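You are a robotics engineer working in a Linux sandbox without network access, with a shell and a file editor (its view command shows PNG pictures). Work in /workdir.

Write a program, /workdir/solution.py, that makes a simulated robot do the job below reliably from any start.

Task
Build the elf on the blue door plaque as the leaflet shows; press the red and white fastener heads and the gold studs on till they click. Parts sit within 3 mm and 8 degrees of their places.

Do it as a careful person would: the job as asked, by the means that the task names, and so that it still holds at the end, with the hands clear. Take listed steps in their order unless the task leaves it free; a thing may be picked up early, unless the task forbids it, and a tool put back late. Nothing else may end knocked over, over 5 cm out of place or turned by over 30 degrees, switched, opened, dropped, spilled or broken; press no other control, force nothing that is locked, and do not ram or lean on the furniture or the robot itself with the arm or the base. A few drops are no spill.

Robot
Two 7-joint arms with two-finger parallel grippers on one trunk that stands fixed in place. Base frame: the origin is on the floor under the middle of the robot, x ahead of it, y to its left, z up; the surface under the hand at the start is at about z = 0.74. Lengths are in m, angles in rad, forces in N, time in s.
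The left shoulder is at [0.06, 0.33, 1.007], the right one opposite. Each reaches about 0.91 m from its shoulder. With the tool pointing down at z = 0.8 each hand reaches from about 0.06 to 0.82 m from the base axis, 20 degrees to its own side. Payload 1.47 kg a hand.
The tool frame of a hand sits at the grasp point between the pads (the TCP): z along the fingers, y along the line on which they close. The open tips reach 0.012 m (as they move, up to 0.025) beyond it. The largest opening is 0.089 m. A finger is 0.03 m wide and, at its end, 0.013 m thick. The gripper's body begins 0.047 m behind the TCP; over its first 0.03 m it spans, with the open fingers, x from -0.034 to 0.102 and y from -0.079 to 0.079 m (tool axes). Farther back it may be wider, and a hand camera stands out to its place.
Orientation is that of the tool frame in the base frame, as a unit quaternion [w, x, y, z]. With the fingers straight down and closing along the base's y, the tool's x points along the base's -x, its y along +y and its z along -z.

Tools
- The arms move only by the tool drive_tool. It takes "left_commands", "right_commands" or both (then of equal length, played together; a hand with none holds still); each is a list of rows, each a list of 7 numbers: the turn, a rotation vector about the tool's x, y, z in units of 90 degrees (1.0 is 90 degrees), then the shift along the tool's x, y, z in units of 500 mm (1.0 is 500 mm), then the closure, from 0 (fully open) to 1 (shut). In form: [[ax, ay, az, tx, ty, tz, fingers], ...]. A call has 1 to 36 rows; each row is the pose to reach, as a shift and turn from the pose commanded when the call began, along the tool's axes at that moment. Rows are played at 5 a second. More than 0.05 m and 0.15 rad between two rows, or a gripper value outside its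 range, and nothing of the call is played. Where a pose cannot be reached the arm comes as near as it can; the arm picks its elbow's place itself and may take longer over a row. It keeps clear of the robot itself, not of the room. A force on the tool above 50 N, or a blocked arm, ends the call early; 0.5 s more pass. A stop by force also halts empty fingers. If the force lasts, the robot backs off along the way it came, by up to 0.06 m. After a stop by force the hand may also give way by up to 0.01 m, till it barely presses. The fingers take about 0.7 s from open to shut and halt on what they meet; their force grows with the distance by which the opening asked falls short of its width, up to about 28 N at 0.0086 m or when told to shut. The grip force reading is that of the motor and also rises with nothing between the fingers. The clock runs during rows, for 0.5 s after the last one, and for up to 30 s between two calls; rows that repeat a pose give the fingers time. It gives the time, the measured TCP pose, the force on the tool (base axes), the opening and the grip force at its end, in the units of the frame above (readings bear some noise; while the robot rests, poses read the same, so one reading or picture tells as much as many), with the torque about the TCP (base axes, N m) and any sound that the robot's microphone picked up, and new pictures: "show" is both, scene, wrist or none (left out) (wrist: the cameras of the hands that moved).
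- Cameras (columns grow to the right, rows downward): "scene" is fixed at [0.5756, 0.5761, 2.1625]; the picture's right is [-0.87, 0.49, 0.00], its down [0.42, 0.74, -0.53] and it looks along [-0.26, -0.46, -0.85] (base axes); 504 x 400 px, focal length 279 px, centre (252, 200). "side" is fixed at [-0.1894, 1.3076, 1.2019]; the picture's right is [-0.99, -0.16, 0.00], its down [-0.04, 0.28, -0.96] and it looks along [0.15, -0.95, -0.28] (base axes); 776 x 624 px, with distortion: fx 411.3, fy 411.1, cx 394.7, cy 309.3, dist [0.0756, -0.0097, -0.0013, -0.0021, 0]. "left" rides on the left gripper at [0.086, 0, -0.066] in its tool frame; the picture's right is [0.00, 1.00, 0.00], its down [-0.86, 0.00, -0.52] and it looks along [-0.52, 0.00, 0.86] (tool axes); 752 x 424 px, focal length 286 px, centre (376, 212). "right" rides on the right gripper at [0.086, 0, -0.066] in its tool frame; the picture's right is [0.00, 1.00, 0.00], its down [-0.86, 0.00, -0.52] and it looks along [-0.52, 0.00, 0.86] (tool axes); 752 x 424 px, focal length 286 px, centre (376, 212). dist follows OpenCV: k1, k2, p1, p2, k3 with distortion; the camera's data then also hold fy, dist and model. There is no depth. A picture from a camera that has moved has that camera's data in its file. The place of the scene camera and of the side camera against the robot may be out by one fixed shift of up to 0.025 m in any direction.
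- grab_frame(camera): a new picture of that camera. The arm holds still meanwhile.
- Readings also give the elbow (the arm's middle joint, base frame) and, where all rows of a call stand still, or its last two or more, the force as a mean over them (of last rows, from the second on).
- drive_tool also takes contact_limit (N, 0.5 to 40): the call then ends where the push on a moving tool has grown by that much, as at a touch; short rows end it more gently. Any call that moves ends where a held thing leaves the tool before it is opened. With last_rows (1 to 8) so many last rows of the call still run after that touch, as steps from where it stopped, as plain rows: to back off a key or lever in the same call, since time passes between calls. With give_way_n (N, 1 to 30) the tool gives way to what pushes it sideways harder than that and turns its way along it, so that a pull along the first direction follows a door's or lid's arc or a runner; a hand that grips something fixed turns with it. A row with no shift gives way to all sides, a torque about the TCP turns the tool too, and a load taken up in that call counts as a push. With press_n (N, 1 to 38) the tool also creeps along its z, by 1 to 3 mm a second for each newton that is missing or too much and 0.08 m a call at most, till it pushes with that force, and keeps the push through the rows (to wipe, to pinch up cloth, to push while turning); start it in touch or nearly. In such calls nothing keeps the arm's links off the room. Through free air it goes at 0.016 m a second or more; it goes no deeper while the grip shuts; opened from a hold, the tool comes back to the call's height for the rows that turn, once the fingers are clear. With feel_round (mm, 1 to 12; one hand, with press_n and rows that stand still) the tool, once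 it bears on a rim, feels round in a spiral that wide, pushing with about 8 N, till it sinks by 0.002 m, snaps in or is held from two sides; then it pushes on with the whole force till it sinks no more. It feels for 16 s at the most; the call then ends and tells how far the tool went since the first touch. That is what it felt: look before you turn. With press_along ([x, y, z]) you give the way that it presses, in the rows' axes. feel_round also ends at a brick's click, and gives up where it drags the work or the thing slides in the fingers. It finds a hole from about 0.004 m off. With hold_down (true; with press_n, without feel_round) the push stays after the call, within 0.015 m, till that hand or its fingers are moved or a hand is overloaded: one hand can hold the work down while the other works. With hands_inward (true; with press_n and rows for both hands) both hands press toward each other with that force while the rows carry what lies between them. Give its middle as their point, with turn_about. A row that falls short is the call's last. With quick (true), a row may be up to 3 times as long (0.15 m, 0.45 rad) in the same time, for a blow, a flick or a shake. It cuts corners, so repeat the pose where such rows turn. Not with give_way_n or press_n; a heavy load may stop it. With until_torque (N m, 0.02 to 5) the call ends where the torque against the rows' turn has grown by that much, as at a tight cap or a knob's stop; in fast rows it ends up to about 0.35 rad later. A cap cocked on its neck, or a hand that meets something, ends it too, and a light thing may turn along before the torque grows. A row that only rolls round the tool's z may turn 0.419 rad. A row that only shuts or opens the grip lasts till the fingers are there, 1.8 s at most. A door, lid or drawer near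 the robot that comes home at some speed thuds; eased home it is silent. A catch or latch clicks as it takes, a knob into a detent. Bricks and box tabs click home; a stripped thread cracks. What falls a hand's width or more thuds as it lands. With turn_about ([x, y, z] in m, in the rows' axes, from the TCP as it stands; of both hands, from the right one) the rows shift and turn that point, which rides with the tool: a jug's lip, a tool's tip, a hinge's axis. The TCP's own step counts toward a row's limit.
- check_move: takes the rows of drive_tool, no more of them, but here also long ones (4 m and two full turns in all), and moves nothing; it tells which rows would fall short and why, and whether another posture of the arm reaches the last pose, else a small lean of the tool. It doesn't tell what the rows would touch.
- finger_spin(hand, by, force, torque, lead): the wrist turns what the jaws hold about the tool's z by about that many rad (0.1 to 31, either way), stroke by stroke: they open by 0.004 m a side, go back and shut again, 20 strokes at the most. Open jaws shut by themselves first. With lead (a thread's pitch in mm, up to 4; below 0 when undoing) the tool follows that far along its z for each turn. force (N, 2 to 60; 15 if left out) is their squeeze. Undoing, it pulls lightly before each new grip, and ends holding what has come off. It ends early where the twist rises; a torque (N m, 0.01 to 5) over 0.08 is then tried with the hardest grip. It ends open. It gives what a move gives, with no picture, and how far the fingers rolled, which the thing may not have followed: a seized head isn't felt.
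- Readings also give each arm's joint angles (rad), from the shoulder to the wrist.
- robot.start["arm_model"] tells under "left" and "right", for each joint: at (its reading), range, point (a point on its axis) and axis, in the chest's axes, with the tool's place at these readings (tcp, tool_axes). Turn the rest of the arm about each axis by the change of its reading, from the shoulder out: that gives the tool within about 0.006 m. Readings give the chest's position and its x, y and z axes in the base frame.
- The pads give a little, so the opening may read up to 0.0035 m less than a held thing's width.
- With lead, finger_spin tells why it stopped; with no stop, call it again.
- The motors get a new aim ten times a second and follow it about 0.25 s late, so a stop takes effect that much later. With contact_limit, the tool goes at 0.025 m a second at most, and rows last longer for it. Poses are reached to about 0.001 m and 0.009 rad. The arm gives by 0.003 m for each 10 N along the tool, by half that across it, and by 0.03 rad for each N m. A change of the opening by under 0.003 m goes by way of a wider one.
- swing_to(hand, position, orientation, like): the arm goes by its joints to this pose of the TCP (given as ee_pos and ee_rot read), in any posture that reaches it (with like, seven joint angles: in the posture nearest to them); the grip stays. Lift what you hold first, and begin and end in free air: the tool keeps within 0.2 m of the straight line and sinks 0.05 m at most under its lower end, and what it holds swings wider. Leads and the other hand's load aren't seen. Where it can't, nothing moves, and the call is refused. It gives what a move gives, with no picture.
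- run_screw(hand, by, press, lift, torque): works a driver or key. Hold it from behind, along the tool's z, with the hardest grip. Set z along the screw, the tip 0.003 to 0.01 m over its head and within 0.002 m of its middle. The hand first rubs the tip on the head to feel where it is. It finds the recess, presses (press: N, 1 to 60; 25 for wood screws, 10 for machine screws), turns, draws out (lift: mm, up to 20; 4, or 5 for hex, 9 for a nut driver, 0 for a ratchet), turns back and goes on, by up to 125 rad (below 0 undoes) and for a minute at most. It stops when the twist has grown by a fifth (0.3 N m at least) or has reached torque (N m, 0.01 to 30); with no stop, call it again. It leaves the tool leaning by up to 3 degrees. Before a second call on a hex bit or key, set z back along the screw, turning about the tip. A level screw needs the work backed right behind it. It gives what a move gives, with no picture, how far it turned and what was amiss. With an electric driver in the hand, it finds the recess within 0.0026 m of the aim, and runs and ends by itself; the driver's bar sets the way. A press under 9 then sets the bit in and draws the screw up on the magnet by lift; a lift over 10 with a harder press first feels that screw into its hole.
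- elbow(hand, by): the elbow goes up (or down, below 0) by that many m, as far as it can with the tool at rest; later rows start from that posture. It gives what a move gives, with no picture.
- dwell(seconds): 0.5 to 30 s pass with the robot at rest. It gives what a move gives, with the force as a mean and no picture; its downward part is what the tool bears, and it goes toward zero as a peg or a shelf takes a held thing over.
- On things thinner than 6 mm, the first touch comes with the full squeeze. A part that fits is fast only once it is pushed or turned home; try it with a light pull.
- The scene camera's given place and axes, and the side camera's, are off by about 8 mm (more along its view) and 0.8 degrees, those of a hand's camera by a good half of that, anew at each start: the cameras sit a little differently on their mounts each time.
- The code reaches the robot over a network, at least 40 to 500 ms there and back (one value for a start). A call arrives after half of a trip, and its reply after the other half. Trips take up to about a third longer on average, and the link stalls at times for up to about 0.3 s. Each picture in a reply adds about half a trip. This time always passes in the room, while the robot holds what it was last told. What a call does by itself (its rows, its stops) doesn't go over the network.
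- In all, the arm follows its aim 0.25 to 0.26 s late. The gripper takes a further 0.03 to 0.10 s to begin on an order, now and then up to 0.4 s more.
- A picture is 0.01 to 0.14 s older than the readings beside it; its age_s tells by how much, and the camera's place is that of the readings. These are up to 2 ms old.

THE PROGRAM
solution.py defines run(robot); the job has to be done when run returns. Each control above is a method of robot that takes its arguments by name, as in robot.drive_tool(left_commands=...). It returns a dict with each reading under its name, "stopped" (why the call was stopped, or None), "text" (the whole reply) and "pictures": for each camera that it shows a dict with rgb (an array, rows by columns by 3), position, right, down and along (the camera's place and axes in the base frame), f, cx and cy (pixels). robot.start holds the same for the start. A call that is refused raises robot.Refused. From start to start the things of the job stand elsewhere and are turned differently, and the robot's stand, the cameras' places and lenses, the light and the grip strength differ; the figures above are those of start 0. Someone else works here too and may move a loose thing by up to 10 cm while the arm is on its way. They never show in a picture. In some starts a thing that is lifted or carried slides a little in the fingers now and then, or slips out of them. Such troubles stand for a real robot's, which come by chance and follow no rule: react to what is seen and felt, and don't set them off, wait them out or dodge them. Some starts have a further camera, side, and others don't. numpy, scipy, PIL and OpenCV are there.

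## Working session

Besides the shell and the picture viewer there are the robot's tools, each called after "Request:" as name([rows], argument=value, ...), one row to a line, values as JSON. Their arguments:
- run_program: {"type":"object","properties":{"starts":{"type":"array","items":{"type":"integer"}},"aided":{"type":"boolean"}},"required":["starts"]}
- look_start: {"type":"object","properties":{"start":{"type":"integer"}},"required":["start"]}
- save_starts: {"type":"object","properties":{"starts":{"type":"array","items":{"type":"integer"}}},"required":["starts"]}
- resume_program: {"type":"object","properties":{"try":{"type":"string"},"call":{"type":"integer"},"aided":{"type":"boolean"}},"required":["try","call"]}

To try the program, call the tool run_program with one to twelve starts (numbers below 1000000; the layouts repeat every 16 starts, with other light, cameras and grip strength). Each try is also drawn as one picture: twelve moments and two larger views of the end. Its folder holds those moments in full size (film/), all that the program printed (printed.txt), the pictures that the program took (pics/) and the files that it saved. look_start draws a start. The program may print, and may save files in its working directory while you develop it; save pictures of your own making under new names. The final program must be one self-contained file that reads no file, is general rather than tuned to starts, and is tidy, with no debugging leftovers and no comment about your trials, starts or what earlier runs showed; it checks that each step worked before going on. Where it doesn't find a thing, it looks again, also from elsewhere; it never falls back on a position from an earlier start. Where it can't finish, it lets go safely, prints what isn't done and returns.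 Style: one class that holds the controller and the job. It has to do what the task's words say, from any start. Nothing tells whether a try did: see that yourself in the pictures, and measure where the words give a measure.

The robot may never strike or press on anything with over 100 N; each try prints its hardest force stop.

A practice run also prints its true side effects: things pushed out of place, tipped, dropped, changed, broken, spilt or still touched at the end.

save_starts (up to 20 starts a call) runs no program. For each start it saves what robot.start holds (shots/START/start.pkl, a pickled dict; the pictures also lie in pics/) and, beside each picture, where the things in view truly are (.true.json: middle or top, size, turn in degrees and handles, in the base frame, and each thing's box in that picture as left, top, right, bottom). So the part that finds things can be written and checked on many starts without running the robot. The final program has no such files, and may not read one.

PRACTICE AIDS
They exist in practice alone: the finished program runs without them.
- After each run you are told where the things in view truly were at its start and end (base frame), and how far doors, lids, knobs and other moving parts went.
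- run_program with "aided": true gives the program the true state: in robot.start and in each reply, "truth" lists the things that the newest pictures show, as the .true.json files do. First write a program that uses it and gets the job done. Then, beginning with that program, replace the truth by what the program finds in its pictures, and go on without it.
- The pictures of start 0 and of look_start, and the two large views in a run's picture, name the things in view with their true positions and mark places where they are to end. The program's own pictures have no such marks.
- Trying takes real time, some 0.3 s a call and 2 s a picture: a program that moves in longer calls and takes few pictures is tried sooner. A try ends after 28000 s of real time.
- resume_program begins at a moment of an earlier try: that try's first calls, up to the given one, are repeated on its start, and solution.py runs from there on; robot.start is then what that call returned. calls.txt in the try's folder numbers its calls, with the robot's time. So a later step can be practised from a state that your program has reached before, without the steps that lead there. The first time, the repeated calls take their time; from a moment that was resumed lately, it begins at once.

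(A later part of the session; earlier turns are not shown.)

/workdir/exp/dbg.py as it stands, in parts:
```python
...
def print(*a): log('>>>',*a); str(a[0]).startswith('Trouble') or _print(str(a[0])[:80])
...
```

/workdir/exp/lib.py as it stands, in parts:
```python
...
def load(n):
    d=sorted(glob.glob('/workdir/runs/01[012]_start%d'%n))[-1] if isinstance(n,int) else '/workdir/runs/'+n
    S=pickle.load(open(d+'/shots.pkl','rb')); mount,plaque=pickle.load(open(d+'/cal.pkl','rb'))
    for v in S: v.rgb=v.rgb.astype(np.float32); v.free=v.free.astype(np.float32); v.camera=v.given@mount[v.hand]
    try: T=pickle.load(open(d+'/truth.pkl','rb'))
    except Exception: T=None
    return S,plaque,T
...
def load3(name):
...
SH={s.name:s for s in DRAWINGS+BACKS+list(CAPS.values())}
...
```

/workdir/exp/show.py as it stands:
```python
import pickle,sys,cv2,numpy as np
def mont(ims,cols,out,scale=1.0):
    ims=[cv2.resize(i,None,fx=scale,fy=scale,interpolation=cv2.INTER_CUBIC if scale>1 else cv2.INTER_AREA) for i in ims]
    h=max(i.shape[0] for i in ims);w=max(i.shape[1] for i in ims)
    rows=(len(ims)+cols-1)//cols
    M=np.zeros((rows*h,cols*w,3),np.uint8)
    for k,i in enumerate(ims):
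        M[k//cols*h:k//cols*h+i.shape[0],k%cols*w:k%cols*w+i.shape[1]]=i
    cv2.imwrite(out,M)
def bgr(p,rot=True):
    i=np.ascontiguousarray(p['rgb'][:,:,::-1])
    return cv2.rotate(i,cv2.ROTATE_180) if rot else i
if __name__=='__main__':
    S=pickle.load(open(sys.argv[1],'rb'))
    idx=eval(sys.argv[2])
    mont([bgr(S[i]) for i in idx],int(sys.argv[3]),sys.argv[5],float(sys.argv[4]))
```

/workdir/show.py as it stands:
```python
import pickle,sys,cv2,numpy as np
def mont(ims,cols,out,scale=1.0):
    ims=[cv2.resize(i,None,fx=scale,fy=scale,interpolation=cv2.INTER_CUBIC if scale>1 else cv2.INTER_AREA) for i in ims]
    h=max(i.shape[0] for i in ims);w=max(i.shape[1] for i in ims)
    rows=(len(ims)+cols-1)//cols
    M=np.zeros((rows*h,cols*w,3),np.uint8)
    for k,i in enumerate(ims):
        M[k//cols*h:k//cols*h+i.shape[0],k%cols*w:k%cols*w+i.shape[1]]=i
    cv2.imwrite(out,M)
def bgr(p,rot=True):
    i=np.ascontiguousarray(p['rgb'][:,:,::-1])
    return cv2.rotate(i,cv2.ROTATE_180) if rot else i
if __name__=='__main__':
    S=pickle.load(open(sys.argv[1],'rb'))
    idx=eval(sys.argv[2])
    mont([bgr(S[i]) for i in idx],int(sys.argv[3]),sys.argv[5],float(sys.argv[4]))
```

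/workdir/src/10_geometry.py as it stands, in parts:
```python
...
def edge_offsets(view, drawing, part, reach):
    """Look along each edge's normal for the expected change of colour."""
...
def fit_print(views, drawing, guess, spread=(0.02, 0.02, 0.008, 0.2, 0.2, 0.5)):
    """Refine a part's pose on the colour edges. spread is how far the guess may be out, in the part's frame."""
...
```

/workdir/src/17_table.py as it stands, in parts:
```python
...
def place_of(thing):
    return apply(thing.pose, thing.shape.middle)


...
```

View /workdir/runs/019_start79/film.png

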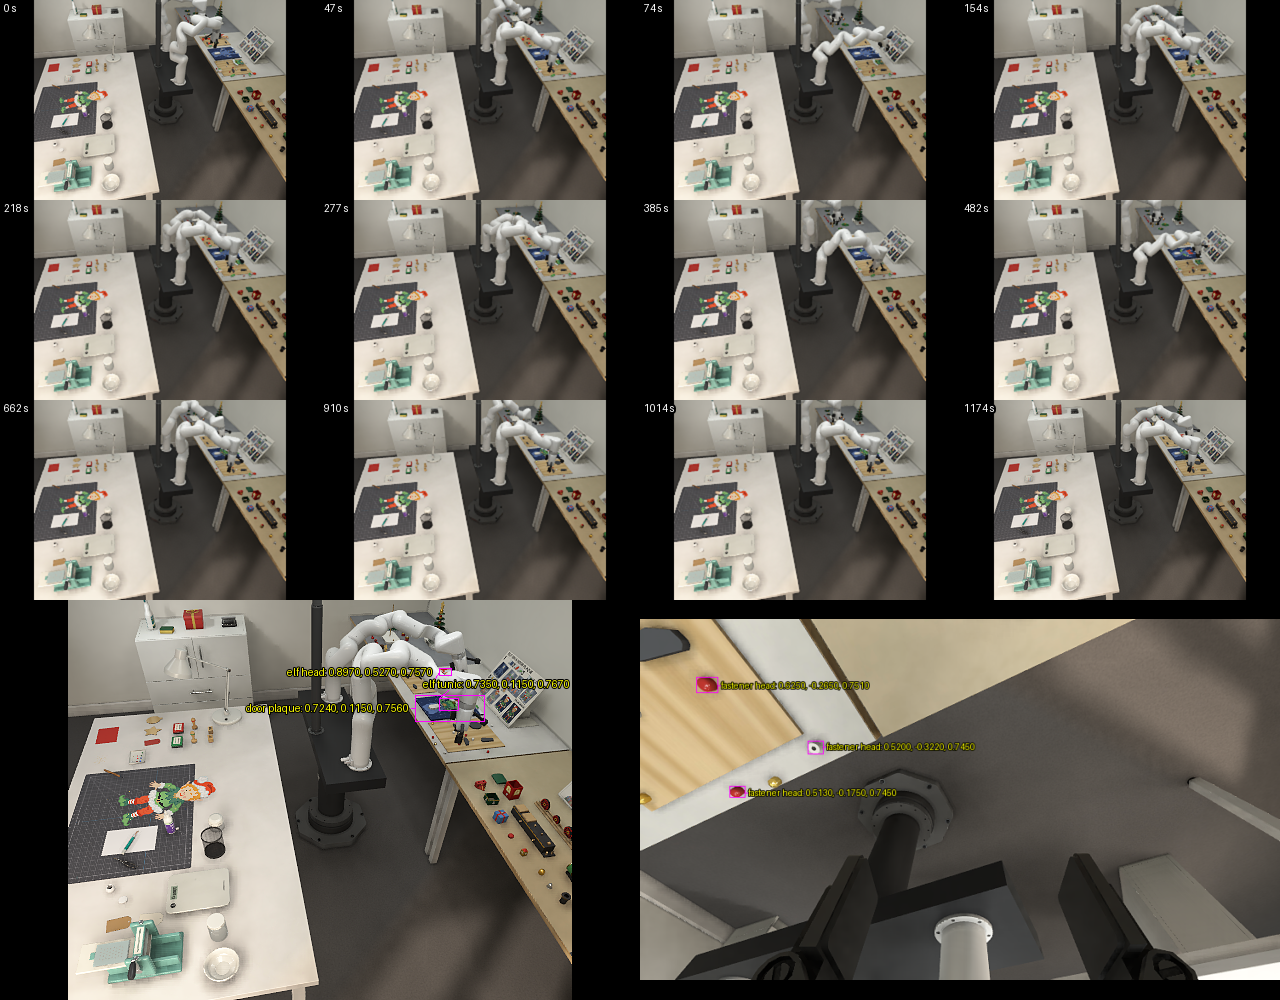

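```bash
cd /workdir; awk -F'[[|]' '$2>=76 && $2<=113' runs/019_start79/log.txt | cut -c1-170; cat > exp/tr.py <<'E'
exec(open('exp/lib.py').read())
S=pickle.load(open('runs/%s/shots.pkl'%sys.argv[1],'rb')); last={}
for i,v in enumerate(S):
    for t in v.truth or []:
        if any(k in t['name'] for k in sys.argv[2:]):
            p=t.get('middle') or t.get('top'); key=(t['name'],tuple(np.round(p,3)))
            if key not in last: print(i,t['name'],p,t.get('size'),t.get('turn')); last[key]=1
E
./py exp/tr.py 019_start79 hand
```

```text
[76|600]  last 0.93 [-0.3  0.2  0.1] [-0.1  0.1 -0.2]
[76|611]  held w 42.8 [-0.4  0.   0.5]
[77|614]  load 0.70 [0.2 0.3 0.3] [1.  0.5 0.9]
[77|614]  plaque [0.  0.2 0.  0. ]
[77|619]   drive [2, 6] err [-0.2 -0.2 -0.3] w 42.8  
[79|629] inspect hand 0.93 [ 534.6 -220.3  749.3] slope 10
[79|629] PLAN hand left 2.4 w 29.7 ov 4.4 [ 67.7  51.6 -15.1] -> right hand [-148.3   55.     0. ] lift 0.5
[80|634]  last 0.98 [0.1 0.2 0.1] [ 0.   0.1 -0.1]
[80|646]  held w 29.7 [-0.3  0.   0.3]
[80|652] DROP hand [718.6 188.5 794.3] 0
[80|655] >>> Trouble: the hand slipped out of the fingers.
[82|662] round [715.4 187.4 754. ] hea1.00 boo0.97 han0.97 red0.92 red0.87 whi0.83 whi0.88 red0.90 red0.91 whi0.86 whi0.83 gol0.82
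[84|670] inspect hand (mirrored) 0.89 [677.9 622.  748.7] slope 6
[84|670] PLAN hand (mirrored) left 4.3 w 27.0 ov 3.0 [116.6  19.9   2.7] -> left hand [161.7  15.    0. ] lift 2.5
[85|675]  last 0.91 [ 0.1 -0.1 -0.1] [ 0. -0. -0.]
[85|686]  held w 27.2 [-1.   0.  -0.5]
[85|690] DROP hand (mirrored) [723.7  41.1 795.9] 0
[85|693] >>> Trouble: the hand (mirrored) slipped out of the fingers.
[87|698] round [723.   44.4 754. ] hea1.00 boo0.97 red0.92 red0.87 whi0.83 whi0.88 red0.90 red0.91 whi0.86 whi0.83 gol0.82
[89|709] >>> Trouble: the boot isn't where it was.
[91|715] PLAQUE MOVED [-0.7  4.   0.   0.   0.   0.5]
[91|715] round [ 844.9 -335.3  748.8] hea1.00 red0.87 whi0.88 red0.90 red0.91 whi0.86 whi0.83 gol0.82 boo0.99 red0.92 whi0.87
[93|721] >>> Trouble: the boot isn't where it was.
[95|728] round [ 845.3 -335.3  749.5] hea1.00 red0.87 whi0.88 red0.90 red0.91 whi0.86 whi0.83 gol0.82 boo0.98 red0.91 whi0.86
[97|734] >>> Trouble: the boot isn't where it was.
[99|740] round [ 844.3 -335.6  749.4] hea1.00 red0.87 whi0.88 red0.90 red0.91 whi0.86 whi0.83 gol0.82 boo0.98 red0.92 whi0.86
[101|746] >>> Trouble: the boot isn't where it was.
[103|753] round [ 844.6 -335.3  749.7] hea1.00 red0.87 whi0.88 red0.90 red0.91 whi0.86 whi0.83 gol0.82 boo0.99 red0.93 whi0.86
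[105|759] inspect boot 0.92 [ 845.4 -335.6  749.5] slope 5
[105|759] PLAN boot right 6.5 w 40.0 ov 4.4 [-149.8   32.2   -5.4] -> rest [602.4 198.1 759.8] 0 [-80.  30.   0.] 
[106|769]  last 0.96 [ 0.2 -0.3 -0.1] [-0.  -0.2 -0.6]
[106|780]  held w 40.9 [-0.7  0.   0. ]
[108|797] inspect boot 0.72 [599.1 189.1 759. ] slope 1
[108|797] PLAN boot left 2.3 w 35.9 ov 3.0 [69.7 30.   1.7] -> right boot [-167.8   30.     0. ] lift 0.5
[109|809]  last 0.97 [0.3 0.2 0.1] [0.1 0.3 0.2]
[109|820]  held w 36.7 [ 0.2  0.  -0.1]
[109|827] DROP boot [829.8 154.4 794.9] 0
[109|830] >>> Trouble: the boot slipped out of the fingers.
[111|834] PLAQUE MOVED [ 0.5 -4.   0.   0.   0.  -0.5]
[111|834] round [823.7 152.5 754. ] hea1.00 red0.87 whi0.88 red0.90 red0.91 whi0.86 whi0.83 gol0.82 whi0.86 red0.88 boo0.97
[113|841] inspect boot 0.88 [833.9 170.8 768.2] slope 23
[113|841] PLAN boot left 2.7 w 42.3 ov 3.0 [141.2  49.5  15.7] -> right boot [141.7  30.    0. ] lift 0.5Traceback (most recent call last):
  File "/workdir/exp/tr.py", line 6, in <module>
    p=t.get('middle') or t.get('top'); key=(t['name'],tuple(np.round(p,3)))
                                                            ~~~~~~~~^^^^^
    return _wrapfunc(a, 'round', decimals=decimals, out=out)
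    return _wrapit(obj, method, *args, **kwds)
    result = getattr(arr, method)(*args, **kwds)
TypeError: unsupported operand type(s) for *: 'NoneType' and 'float'
```

```bash
cd /workdir; cat > exp/tr.py <<'E'
exec(open('exp/lib.py').read())
S=pickle.load(open('runs/%s/shots.pkl'%sys.argv[1],'rb')); last={}
for i,v in enumerate(S):
    for t in v.truth or []:
        if any(k in t['name'] for k in sys.argv[2:]):
            d={k:x for k,x in t.items() if k not in('box','boxes','picture','camera','in')}
            key=str({k:(np.round(x,3).tolist() if isinstance(x,list) and x and isinstance(x[0],float) else x) for k,x in d.items() if not isinstance(x,dict)})
            if key not in last: print(i,key[:200]); last[key]=1
E
./py exp/tr.py 019_start79 hand | head -20; ./py exp/tr.py 019_start75 hand tunic| head -30
```

```text
0 {'name': 'elf hand', 'centre': [0.536, -0.221, 0.748], 'size': [0.056, 0.076, 0.006], 'yaw': -40.0, 'tilt': 11, 'foot_top_z': [0.737, 0.76]}
0 {'name': 'elf hand', 'centre': [0.678, 0.621, 0.746], 'size': [0.057, 0.077, 0.006], 'yaw': 45.0, 'tilt': 5, 'foot_top_z': [0.74, 0.753]}
62 {'name': 'elf hand', 'centre': [0.535, -0.221, 0.748], 'size': [0.056, 0.076, 0.006], 'yaw': -40.0, 'tilt': 11, 'foot_top_z': [0.737, 0.76]}
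80 {'name': 'elf hand', 'centre': [0.736, 0.198, 0.762], 'size': [0.056, 0.076, 0.006], 'yaw': 92.0, 'tilt': 0, 'foot_top_z': [0.76, 0.765]}
85 {'name': 'elf hand', 'centre': [0.741, 0.032, 0.763], 'size': [0.057, 0.077, 0.006], 'yaw': 90.0, 'tilt': 9, 'foot_top_z': [0.753, 0.773]}
0 {'name': 'elf hand', 'centre': [0.567, -0.475, 0.748], 'size': [0.056, 0.076, 0.006], 'yaw': -112.0, 'tilt': 10, 'foot_top_z': [0.738, 0.757]}
0 {'name': 'elf hand', 'centre': [0.544, 0.364, 0.758], 'size': [0.057, 0.077, 0.006], 'yaw': -147.0, 'tilt': 0, 'foot_top_z': [0.755, 0.76]}
0 {'name': 'elf tunic', 'centre': [0.722, -0.288, 0.763], 'size': [0.128, 0.111, 0.016], 'yaw': 128.0, 'tilt': 0, 'foot_top_z': [0.755, 0.771]}
59 {'name': 'elf tunic', 'centre': [0.614, -0.064, 0.777], 'size': [0.128, 0.111, 0.016], 'yaw': -90.0, 'tilt': 11, 'foot_top_z': [0.756, 0.799]}
114 {'name': 'elf tunic', 'centre': [0.589, -0.025, 0.798], 'size': [0.128, 0.111, 0.016], 'yaw': -90.0, 'tilt': 1, 'foot_top_z': [0.789, 0.808]}
115 {'name': 'elf tunic', 'centre': [0.59, -0.025, 0.767], 'size': [0.128, 0.111, 0.016], 'yaw': -90.0, 'tilt': 0, 'foot_top_z': [0.759, 0.775]}
133 {'name': 'elf hand', 'centre': [0.587, -0.101, 0.768], 'size': [0.056, 0.076, 0.006], 'yaw': -93.0, 'tilt': 19, 'foot_top_z': [0.75, 0.785]}
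138 {'name': 'elf hand', 'centre': [0.561, -0.005, 0.772], 'size': [0.057, 0.077, 0.006], 'yaw': -18.0, 'tilt': 16, 'foot_top_z': [0.759, 0.786]}
149 {'name': 'elf hand', 'centre': [0.589, -0.108, 0.791], 'size': [0.056, 0.076, 0.006], 'yaw': -88.0, 'tilt': 3, 'foot_top_z': [0.787, 0.796]}
150 {'name': 'elf hand', 'centre': [0.587, -0.108, 0.762], 'size': [0.056, 0.076, 0.006], 'yaw': -90.0, 'tilt': 0, 'foot_top_z': [0.76, 0.765]}
150 {'name': 'elf hand', 'centre': [0.561, -0.005, 0.772], 'size': [0.057, 0.077, 0.006], 'yaw': -18.0, 'tilt': 15, 'foot_top_z': [0.759, 0.786]}
150 {'name': 'elf tunic', 'centre': [0.591, -0.025, 0.767], 'size': [0.128, 0.111, 0.016], 'yaw': -90.0, 'tilt': 0, 'foot_top_z': [0.759, 0.775]}
```

```bash
cd /workdir; for f in runs/01[4-9]_*/log.txt; do awk -v f=$f '/DROP/{d=NR} /slipped/{ if (NR-d>2) {print f, $0; getline; print "    ", substr($0,1,60); print "    prev:", substr(p,1,110)} } {p=$0}' $f; done | head -70; grep -c "held w" runs/01[4-9]_*/log.txt | awk -F: '{s+=$2} END{print s}'; tail -qn1 runs/015_*/printed.txt | cut -c1-100
```

```text
runs/014_start4/log.txt [110|943] >>> Trying anew: the white fastener head slipped out of the fingers.
     [110|948]   drive [] err [-0.2  0.7  0.9] w 0.0  ['stops so 
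    prev: [110|943]   drive [] err [ 1.  -2.5 -1.2] w 0.0 stopped in row 12  ['stops so far: 1, the hardest at 50 N']
runs/015_start52/log.txt [21|123] >>> Trouble: the sleeve slipped out of the fingers.
     [23|126] round [ 637.1 -361.4  754. ] sle1.00 thi1.00 han1.0
    prev: [21|123]   drive [] err [ -36.7 -344.4    6. ] w 0.0 stopped in row 3 (right hand): the held thing left the to
runs/015_start53/log.txt [55|427] >>> Trouble: the boot slipped out of the fingers.
     [57|440] PLAQUE MOVED [ 5.2 -1.   0.   0.   0.   1.5]
    prev: [55|427]   drive [2, 6] err [-0.3  5.   4.4] w 17.6 stopped in row 8 (right hand): the force on the tool chang
runs/015_start63/log.txt [120|867] >>> Trouble: the red fastener head slipped out of the fingers.
     [122|874] round [697.  145.4 754. ] whi0.89 gol0.86 whi0.85 
    prev: [120|864]  plaque [ 0.2 -0.2  0.   0. ]
runs/017_start67/log.txt [126|1279] >>> Trouble: the sleeve slipped out of the fingers.
     [128|1284] round [ 621.1 -111.6  754. ] boo0.99 han0.98 boo0
    prev: [126|1266]  plaque [-0.5 -0.  -0.  -0.1]
runs/017_start67/log.txt [146|1470] >>> Trouble: the sleeve slipped out of the fingers.
     [148|1483] round [ 619.3 -112.4  754. ] boo0.99 han0.98 boo0
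    prev: [146|1462]  plaque [-0.8 -0.4  0.1 -0. ]
runs/017_start67/log.txt [208|2118] >>> Trouble: the tunic slipped out of the fingers.
     [210|2127] round [555.  -61.8 754. ] boo0.99 han0.98 boo0.97
    prev: [208|2104]  plaque [ 0.1 -0.2  0.1 -0. ]
runs/017_start67/log.txt [284|2865] >>> Trouble: the boot slipped out of the fingers.
     [286|2870] round [ 571.8 -242.1  754. ] han0.98 han0.97 red0
    prev: [284|2862]  held w 37.0 [-0.4  0.   0.4]
runs/017_start67/log.txt [339|3431] >>> Trouble: the hand (mirrored) slipped out of the fingers.
     [341|3437] round [589.4  13.8 754. ] han0.97 red0.92 whi0.92
    prev: [339|3425]  plaque [-0.7 -1.7 -0.1  0.4]
runs/017_start67/log.txt [344|3469] >>> Trouble: the hand slipped out of the fingers.
     [346|3475] round [ 598.6 -136.6  754. ] whi0.92 gol0.86 red0
    prev: [344|3464]  held w 27.6 [0.1 0.  0.3]
runs/018_start73/log.txt [21|205] >>> Trouble: the sleeve slipped out of the fingers.
     [23|215] round [622.9 156.  754. ] sle1.00 thi1.00 thi0.99 h
    prev: [21|205]   drive [] err [ 1.2 -0.3  0.7] w 0.0 stopped in row 20 (left hand): the held thing left the tool; th
runs/018_start73/log.txt [43|498] >>> Trouble: the face-down sleeve slipped out of the fingers.
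     [45|512] round [612.4  10.4 754. ] sle1.00 thi0.99 hea0.98 b
    prev: [43|498]   drive [] err [173.1 -15.3   7.3] w 0.0 stopped in row 9 (right hand): the held thing left the tool;
runs/018_start73/log.txt [77|944] >>> Trouble: the tunic slipped out of the fingers.
     [79|952] round [ 591.  -113.9  754. ] hea0.98 boo0.98 boo0.9
    prev: [77|944]   drive [] err [  3.2 -11.   -0.3] w 0.0 stopped in row 1 (right hand): the held thing left the tool;
runs/018_start73/log.txt [107|1279] >>> Trouble: the boot slipped out of the fingers.
     [109|1299] round [420.1 113.3 754. ] hea0.98 han0.97 han0.95
    prev: [107|1279]   drive [10] err [-1.9 -0.5 -8.2] w 0.1 stopped in row 3 (right hand): the held thing left the tool
runs/018_start73/log.txt [140|1759] >>> Trouble: the red fastener head slipped out of the fingers.
     [142|1775] round [578.9  92.1 754. ] hea0.98 red0.84 gol0.73
    prev: [140|1759]   drive [] err [ -7.2 -12.   -0.9] w 0.1 stopped in row 13 (right hand): the held thing left the to
runs/019_start71/log.txt [78|579] >>> Trouble: the boot slipped out of the fingers.
     [80|586] PLAQUE MOVED [-4.6  6.8  0.   0.   0.  -0.6]
    prev: [78|579]   drive [1, 6] err [ 0.  -0.8  7.7] w 0.0 stopped in row 1 (right hand): the force on the tool change
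runs/019_start72/log.txt [71|516] >>> Trouble: the hand slipped out of the fingers.
     [73|528] round [679.6 154.2 754. ] hea0.99 whi0.87 whi0.84 w
    prev: [71|516]   drive [2, 6] err [-1.2  0.3  4.1] w 0.3 stopped in row 7 (right hand): the held thing left the tool
runs/019_start74/log.txt [26|170] >>> Trouble: the thigh slipped out of the fingers.
     [28|176] round [611.5 400.4 754. ] sle1.00 thi1.00 sle1.00 h
    prev: [26|170]   drive [] err [  9.1 247.7  -0.9] w 0.0 stopped in row 6 (left hand): the held thing left the tool; 
runs/019_start77/log.txt [69|508] >>> Trouble: the boot (mirrored) slipped out of the fingers.
     [71|512] round [462.8 442.4 754. ] hea0.99 han0.98 red0.89 w
    prev: [69|508]   drive [] err [-60.5 384.9 -27.6] w 0.2 stopped in row 3 (left hand): the held thing left the tool; 
runs/019_start77/log.txt [143|1148] >>> Trouble: the white fastener head slipped out of the fingers.
     [145|1153] round [546.2 -73.2 754. ] hea0.99 red0.82 red0.77
    prev: [143|1148]   drive [] err [ -85.8 -170.4    0.2] w 0.0 stopped in row 10 (right hand): the held thing left the
395
The elf is built.
The elf is built.
The elf is built.
The elf is built.
The elf is built.
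Not done: head.
```

```bash
cd /workdir; awk -F'[[|]' '$2>=128 && $2<=200' runs/019_start77/log.txt | grep -v "plaque \[\| last \| load \|  drive" | cut -c1-150; ./py exp/tr.py 019_start77 fastener stud | cut -c1-150 | tail -22
```

```text
[128|1034] round [604.2 -26.1 759. ] hea0.99 whi0.78 red0.91 whi0.91 gol0.84 red0.82 whi0.87 red0.81
[130|1044]  cap white 0.69 [ 590.8 -268.   751.5] 0 ['white', 'white']
[130|1044] PLAN white fastener head right 0.7 w 14.0 ov 5.5 [-49.8   0.    0. ] -> right elbow [-179.7    0.     0. ] 
[131|1058]  held w 13.6 [-0.1  0.   0.2]
[133|1081] SWING right [ 1.2 -0.6 -1.4  2.4 -0.4  0.9 -1.3] [ 0.1 -0.1 -0.3  2.4  0.4  0.9 -1.9] [ 462.3 -372.4  898. ]
[134|1082]  cap gold 0.82 [ 419.8 -321.8  745.5] 0 ['gold', 'gold']
[134|1082] PLAN gold stud right 1.9 w 14.0 ov 5.0 [177.3 -10.    0. ] -> left ankle [150.3 -10.    0. ] 
[135|1097]  held w 13.9 [ 0.4  0.  -0.7]
[138|1116]  cap white 0.55 [606.2 -25.2 760.9] 90 ['white', 'white']
[138|1116] PLAN white fastener head left inf w 14.0 ov 4.5 [ 17.3 -90.    0. ] -> left elbow [ 90.3   0.  180. ] 
[138|1116] >>> Trouble: there is no way to take the white fastener head to its seat.
[140|1123] round [604.3 -26.4 759. ] hea0.99 red0.82 whi0.85 red0.77 whi0.86 red0.83
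[142|1132]  cap white 0.76 [ 478.5 -207.2  751.5] 0 ['white', 'white']
[142|1132] PLAN white fastener head right 1.1 w 14.0 ov 5.0 [79. 10. -0.] -> left elbow [-149.7   10.     0. ] 
[143|1145]  held w 13.9 [0.3 0.  0.3]
[143|1148] >>> Trouble: the white fastener head slipped out of the fingers.
[145|1153] round [546.2 -73.2 754. ] hea0.99 red0.82 red0.77 whi0.84 red0.80 whi0.78
[147|1165]  cap white 0.44 [542.6 -71.  759.5] 0 ['white', 'white']
[147|1165] PLAN white fastener head left 0.5 w 14.0 ov 5.5 [-167.2    0.     0. ] -> left elbow [150.3   0.    0. ] 
[148|1176] >>> Trouble: the fingers have no proper hold of the white fastener head.
[150|1187] round [543.5 -72.2 759. ] hea0.99 red0.82 red0.77 whi0.85 red0.81 whi0.79
[152|1199]  cap white 0.40 [544.1 -71.8 760.9] 90 ['white', 'white']
[152|1199] PLAN white fastener head right 14.6 w 11.0 ov 7.0 [-169.    0.    0.] -> rest [673.1 -49.1 761.4] 90 [180.   0.   0.] 
[153|1227]  held w 11.2 [-0.2  0.   1. ]
[155|1238]  cap white 0.55 [673.1 -48.6 760.9] 90 ['white', 'white']
[155|1238] PLAN white fastener head right 6.5 w 14.0 ov 2.5 [-83.8  60.    0. ] -> rest [523.1 -64.1 763.6] 15 [150. -15.   0.] 
[156|1261]  held w 14.0 [ 0.2  0.  -0.4]
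[158|1277]  cap white 0.71 [523.8 -63.6 759.5] 0 ['white', 'white']
[158|1277] PLAN white fastener head left 0.5 w 14.0 ov 5.5 [-176.8    0.     0. ] -> left elbow [150.3   0.    0. ] 
[159|1295]  held w 14.0 [0.6 0.  0.6]
[162|1311]  cap white 0.08 [429.4 424.2 745.5] 0 ['white', 'white']
[162|1311] >>> Trouble: the white fastener head isn't where it was.
[164|1318] round [430.5 424.1 749. ] hea0.99 red0.82 red0.77 whi0.80 red0.76
[166|1328]  cap red 0.86 [ 589.6 -374.2  751.5] 0 ['red', 'red']
[166|1328] PLAN red fastener head right 1.0 w 14.0 ov 5.5 [146.7   0.    0. ] -> left hip [-89.7   0.    0. ] 
[167|1340]  held w 14.0 [-0.3  0.  -0.1]
[170|1363]  cap red 0.48 [ 588.  -109.6  746.9] 90 ['red', 'red']
[170|1363] PLAN red fastener head left inf w 14.0 ov 4.5 [128. -90.   0.] -> left shoulder [ 90.3   0.  180. ] 
[170|1363] >>> Trouble: there is no way to take the red fastener head to its seat.
[172|1376] round [ 587.3 -110.7  749. ] hea0.99 red0.88 whi0.83 red0.79
[174|1387]  cap red 0.40 [ 587.9 -110.2  745.5] 0 ['red', 'red']
[174|1387] PLAN red fastener head left 2.3 w 14.0 ov 3.0 [84.6 10.  -0. ] -> left shoulder [60.3 10.   0. ] 
[175|1397] >>> Trouble: the fingers have no proper hold of the red fastener head.
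[177|1408] round [ 588.8 -110.7  749. ] hea0.99 red0.85 whi0.84 red0.76
[179|1414]  cap red 0.75 [ 714.6 -179.2  751.5] 0 ['red', 'red']
[179|1414] PLAN red fastener head left inf w 14.0 ov 4.5 [-105.8    0.  -180. ] -> left shoulder [ 90.3   0.  180. ] 
[179|1414] >>> Trouble: there is no way to take the red fastener head to its seat.
[181|1419] round [ 714.8 -180.4  749. ] hea0.99 whi0.84 red0.88 red0.79
[183|1426]  cap red 0.75 [ 714.3 -179.   751.5] 0 ['red', 'red']
[183|1426] PLAN red fastener head right 1.5 w 14.0 ov 5.0 [-128.7   10.     0. ] -> left shoulder [165.3  10.    0. ] 
[184|1438]  held w 13.7 [-0.1  0.   0.1]
[184|1441] DROP red fastener head [ 709.8 -163.5  793.3] 0
[184|1443] >>> Trouble: the red fastener head slipped out of the fingers.
[186|1447] round [ 716.9 -165.3  754. ] hea0.99 whi0.84 red0.89 red0.79
[188|1453]  cap red 0.81 [ 709.2 -162.7  751.5] 0 ['red', 'red']
[188|1453] PLAN red fastener head right 0.5 w 14.0 ov 5.5 [81.6  0.   0. ] -> right hip [-134.7    0.     0. ] 
[189|1468]  held w 14.0 [0.  0.  0.2]
[192|1490]  cap white 0.21 [682.4 497.5 754.8] 0 ['white', 'white']
[192|1490] >>> Trouble: the white fastener head isn't where it was.
[194|1495] round [679.1 496.9 749. ] whi0.84 red0.79 hea0.96
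[196|1504]  cap white 0.57 [606.2 -25.2 760.9] 90 ['white', 'white']
[196|1504] PLAN white fastener head left inf w 14.0 ov 4.5 [ 19.6 -90.    0. ] -> left knee [ 90.3   0.  180. ] 
[196|1504] >>> Trouble: there is no way to take the white fastener head to its seat.
[198|1511] round [605.7 -24.9 759. ] hea0.96 whi0.87 red0.83
[200|1523]  cap white 0.30 [467.9  91.4 754.9] 0 ['white', None]
[200|1523] PLAN white fastener head left inf w 14.0 ov 4.5 [141.9   0.  180. ] -> left knee [ 90.3   0.  180. ] 
[200|1523] >>> Trouble: there is no way to take the white fastener head to its seat.
120 {'name': 'fastener head', 'centre': [0.641, -0.005, 0.771], 'size': [0.014, 0.014, 0.011], 'yaw': 35.0, 'tilt': 0, 'foot_top_z': [0.765, 0.776]}
131 {'name': 'fastener head', 'centre': [0.626, -0.04, 0.795], 'size': [0.014, 0.014, 0.011], 'yaw': 36.0, 'tilt': 0, 'foot_top_z': [0.789, 0.8]}
135 {'name': 'large stud', 'centre': [0.474, 0.067, 0.797], 'size': [0.014, 0.014, 0.012], 'yaw': 121.0, 'tilt': 1, 'foot_top_z': [0.791, 0.803]}
136 {'name': 'fastener head', 'centre': [0.628, -0.041, 0.771], 'size': [0.014, 0.014, 0.011], 'yaw': 36.0, 'tilt': 0, 'foot_top_z': [0.765, 0.776]}
152 {'name': 'fastener head', 'centre': [0.545, -0.071, 0.761], 'size': [0.014, 0.014, 0.011], 'yaw': -167.0, 'tilt': 90, 'foot_top_z': [0.753, 0.769]
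152 {'name': 'fastener head', 'centre': [0.606, -0.025, 0.761], 'size': [0.014, 0.014, 0.011], 'yaw': 113.0, 'tilt': 86, 'foot_top_z': [0.751, 0.77]}
155 {'name': 'fastener head', 'centre': [0.673, -0.047, 0.761], 'size': [0.014, 0.014, 0.011], 'yaw': 180.0, 'tilt': 90, 'foot_top_z': [0.753, 0.769]}
156 {'name': 'fastener head', 'centre': [0.524, -0.063, 0.759], 'size': [0.014, 0.014, 0.011], 'yaw': 72.0, 'tilt': 0, 'foot_top_z': [0.754, 0.765]}
159 {'name': 'fastener head', 'centre': [0.626, 0.094, 0.794], 'size': [0.014, 0.014, 0.011], 'yaw': 40.0, 'tilt': 0, 'foot_top_z': [0.788, 0.8]}
160 {'name': 'fastener head', 'centre': [0.627, 0.094, 0.771], 'size': [0.014, 0.014, 0.011], 'yaw': 40.0, 'tilt': 0, 'foot_top_z': [0.765, 0.776]}
164 {'name': 'large stud', 'centre': [0.474, 0.063, 0.771], 'size': [0.014, 0.014, 0.012], 'yaw': 120.0, 'tilt': 0, 'foot_top_z': [0.765, 0.777]}
167 {'name': 'fastener head', 'centre': [0.566, 0.05, 0.794], 'size': [0.014, 0.014, 0.011], 'yaw': -157.0, 'tilt': 1, 'foot_top_z': [0.789, 0.8]}
168 {'name': 'fastener head', 'centre': [0.564, 0.048, 0.771], 'size': [0.014, 0.014, 0.011], 'yaw': -156.0, 'tilt': 0, 'foot_top_z': [0.765, 0.776]}
175 {'name': 'fastener head', 'centre': [0.588, -0.11, 0.747], 'size': [0.014, 0.014, 0.011], 'yaw': -44.0, 'tilt': 108, 'foot_top_z': [0.737, 0.756]}
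184 {'name': 'fastener head', 'centre': [0.709, -0.162, 0.751], 'size': [0.014, 0.014, 0.011], 'yaw': 132.0, 'tilt': 0, 'foot_top_z': [0.746, 0.757]}
189 {'name': 'fastener head', 'centre': [0.565, 0.005, 0.794], 'size': [0.014, 0.014, 0.011], 'yaw': -84.0, 'tilt': 0, 'foot_top_z': [0.788, 0.799]}
190 {'name': 'fastener head', 'centre': [0.64, -0.005, 0.771], 'size': [0.014, 0.014, 0.011], 'yaw': 35.0, 'tilt': 0, 'foot_top_z': [0.765, 0.776]}
190 {'name': 'fastener head', 'centre': [0.564, 0.003, 0.771], 'size': [0.014, 0.014, 0.011], 'yaw': -84.0, 'tilt': 0, 'foot_top_z': [0.765, 0.776]}
212 {'name': 'fastener head', 'centre': [0.606, -0.024, 0.761], 'size': [0.014, 0.014, 0.011], 'yaw': 113.0, 'tilt': 86, 'foot_top_z': [0.751, 0.77]}
253 {'name': 'fastener head', 'centre': [0.586, -0.11, 0.747], 'size': [0.014, 0.014, 0.011], 'yaw': -42.0, 'tilt': 108, 'foot_top_z': [0.737, 0.756]}
266 {'name': 'fastener head', 'centre': [0.584, -0.11, 0.747], 'size': [0.014, 0.014, 0.011], 'yaw': -43.0, 'tilt': 108, 'foot_top_z': [0.737, 0.756]}
275 {'name': 'fastener head', 'centre': [0.583, -0.11, 0.747], 'size': [0.014, 0.014, 0.011], 'yaw': -40.0, 'tilt': 108, 'foot_top_z': [0.737, 0.756]}
```

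```bash
cd /workdir; cat > exp/f3.py <<'E'
exec(open('exp/lib.py').read())
for run in (65,74):
    S,st=load3(run)
    for k in sorted((k for k in st.notes if k['what']=='part'),key=lambda k:(k['name'],round(k['pose'][1,3],2))):
        vs=[S[k['n']-4],S[k['n']-2]]; sh=SH[k['name']]
        f=fit_print(vs,sh,k['pose']); o=''
        for v in vs:
            g=fit_print([v],sh,f.pose); e=edge_offsets(v,sh,g.pose,2); n=e.visible.sum(); rim=sh.rim>0
            o+='| found %.2f '%(e.found.sum()/n)+' '.join('%.2f'%((e.found&(abs(e.offset)<t)).sum()/n) for t in (.9,1.2))+' rim %.2f %.2f'%(np.mean(e.offset[e.found&rim]) if (e.found&rim).any() else 0,np.mean(e.offset[e.found&~rim]))
        print(run,k['name'][:5],np.int32(place_of(f)[:2]*1e3),'%.2f'%f.score,o)
E
./py exp/f3.py | awk '$(NF-15)<0.9 || 1' | cut -c1-150 | head -44
```

```text
65 boot [ 722 -327] 0.68 | found 0.91 0.75 0.86 rim 0.22 0.43| found 0.92 0.76 0.85 rim 0.35 0.40
65 boot [ 722 -327] 0.69 | found 0.88 0.74 0.83 rim 0.18 0.44| found 0.91 0.75 0.84 rim 0.38 0.44
65 boot  [612 269] 0.84 | found 0.91 0.79 0.87 rim 0.32 0.25| found 0.95 0.82 0.91 rim 0.21 0.41
65 boot  [611 269] 0.82 | found 0.91 0.79 0.89 rim 0.30 0.26| found 0.94 0.81 0.89 rim 0.21 0.45
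65 hand [ 610 -399] 0.84 | found 0.95 0.94 0.95 rim 0.04 0.14| found 0.96 0.91 0.95 rim 0.13 0.18
65 hand [ 611 -399] 0.84 | found 0.95 0.92 0.94 rim 0.11 0.15| found 0.94 0.89 0.92 rim 0.14 0.18
65 hand  [561 453] 0.89 | found 0.96 0.90 0.95 rim 0.18 0.09| found 0.97 0.93 0.95 rim 0.15 0.08
65 hand  [560 453] 0.90 | found 0.96 0.90 0.95 rim 0.16 0.07| found 0.99 0.94 0.99 rim 0.09 0.09
65 head [719 434] 0.93 | found 0.98 0.94 0.98 rim 0.08 0.25| found 0.98 0.97 0.98 rim 0.19 0.25
65 head [719 434] 0.92 | found 0.96 0.92 0.96 rim 0.02 0.24| found 0.97 0.95 0.97 rim 0.14 0.24
65 sleev [ 474 -238] 0.95 | found 0.98 0.93 0.98 rim 0.00 0.44| found 0.98 0.96 0.98 rim 0.01 0.37
65 sleev [ 474 -238] 0.92 | found 0.96 0.92 0.95 rim -0.01 0.40| found 0.98 0.96 0.98 rim 0.02 0.36
65 sleev [456 359] 0.98 | found 1.00 1.00 1.00 rim 0.01 0.23| found 0.98 0.98 0.98 rim 0.01 0.34
65 sleev [456 359] 0.98 | found 0.99 0.99 0.99 rim 0.02 0.26| found 0.97 0.96 0.97 rim -0.02 0.33
65 thigh [455 259] 1.00 | found 1.00 1.00 1.00 rim 0.04 0.15| found 1.00 1.00 1.00 rim -0.00 0.17
65 thigh [455 259] 1.00 | found 1.00 1.00 1.00 rim 0.06 0.14| found 1.00 1.00 1.00 rim -0.02 0.20
65 thigh [476 562] 1.00 | found 1.00 1.00 1.00 rim 0.03 0.13| found 1.00 1.00 1.00 rim -0.02 0.21
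65 thigh [476 562] 0.99 | found 1.00 1.00 1.00 rim 0.07 0.09| found 1.00 0.99 1.00 rim 0.03 0.22
65 tunic [ 644 -144] 0.78 | found 0.90 0.78 0.85 rim 0.17 0.07| found 0.89 0.75 0.85 rim 0.26 0.00
65 tunic [ 644 -144] 0.80 | found 0.89 0.78 0.85 rim 0.24 0.03| found 0.92 0.79 0.88 rim 0.28 0.05
74 boot [ 749 -307] 0.84 | found 0.93 0.85 0.92 rim 0.19 0.26| found 0.94 0.85 0.92 rim 0.18 0.28
74 boot [ 749 -307] 0.82 | found 0.95 0.87 0.94 rim 0.24 0.25| found 0.94 0.86 0.92 rim 0.19 0.26
74 boot  [675 352] 0.91 | found 0.95 0.91 0.95 rim 0.23 0.19| found 0.96 0.92 0.95 rim 0.26 0.21
74 boot  [675 352] 0.91 | found 0.96 0.90 0.95 rim 0.26 0.21| found 0.98 0.95 0.97 rim 0.26 0.23
74 hand [ 531 -226] 0.93 | found 0.95 0.90 0.94 rim 0.19 0.05| found 0.97 0.95 0.97 rim 0.09 0.00
74 hand [ 532 -226] 0.93 | found 0.94 0.90 0.93 rim 0.22 0.03| found 0.98 0.97 0.98 rim 0.05 0.02
74 hand  [527 385] 0.92 | found 0.99 0.96 0.99 rim 0.12 -0.05| found 0.95 0.91 0.95 rim 0.15 0.06
74 hand  [527 385] 0.90 | found 0.98 0.93 0.98 rim 0.07 -0.09| found 0.97 0.90 0.95 rim 0.14 0.10
74 head [759 545] 0.98 | found 0.98 0.97 0.98 rim 0.08 0.16| found 0.99 0.98 0.99 rim 0.15 0.17
74 head [759 546] 0.99 | found 0.99 0.99 0.99 rim 0.13 0.16| found 0.99 0.99 0.99 rim 0.15 0.17
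74 sleev [ 541 -386] 1.00 | found 0.99 0.99 0.99 rim 0.06 0.09| found 1.00 1.00 1.00 rim 0.08 0.11
74 sleev [ 541 -386] 0.98 | found 0.99 0.99 0.99 rim 0.03 0.15| found 1.00 1.00 1.00 rim 0.09 0.13
74 sleev [852 425] 1.00 | found 1.00 0.99 1.00 rim 0.06 0.15| found 1.00 1.00 1.00 rim 0.03 0.11
74 sleev [852 426] 1.00 | found 1.00 1.00 1.00 rim 0.03 0.11| found 1.00 1.00 1.00 rim 0.03 0.19
74 thigh [487 570] 1.00 | found 1.00 1.00 1.00 rim 0.07 0.00| found 1.00 1.00 1.00 rim 0.12 -0.01
74 thigh [487 570] 1.00 | found 1.00 1.00 1.00 rim 0.05 0.03| found 1.00 1.00 1.00 rim 0.13 0.01
74 thigh [619 583] 0.99 | found 1.00 1.00 1.00 rim 0.08 0.06| found 1.00 1.00 1.00 rim 0.06 -0.07
74 thigh [619 583] 1.00 | found 1.00 1.00 1.00 rim 0.05 -0.02| found 1.00 1.00 1.00 rim 0.06 -0.11
74 tunic [ 767 -133] 0.87 | found 0.93 0.87 0.91 rim 0.15 -0.01| found 0.93 0.89 0.92 rim 0.18 0.00
74 tunic [ 766 -133] 0.87 | found 0.93 0.86 0.91 rim 0.17 0.02| found 0.94 0.88 0.94 rim 0.20 -0.01
```

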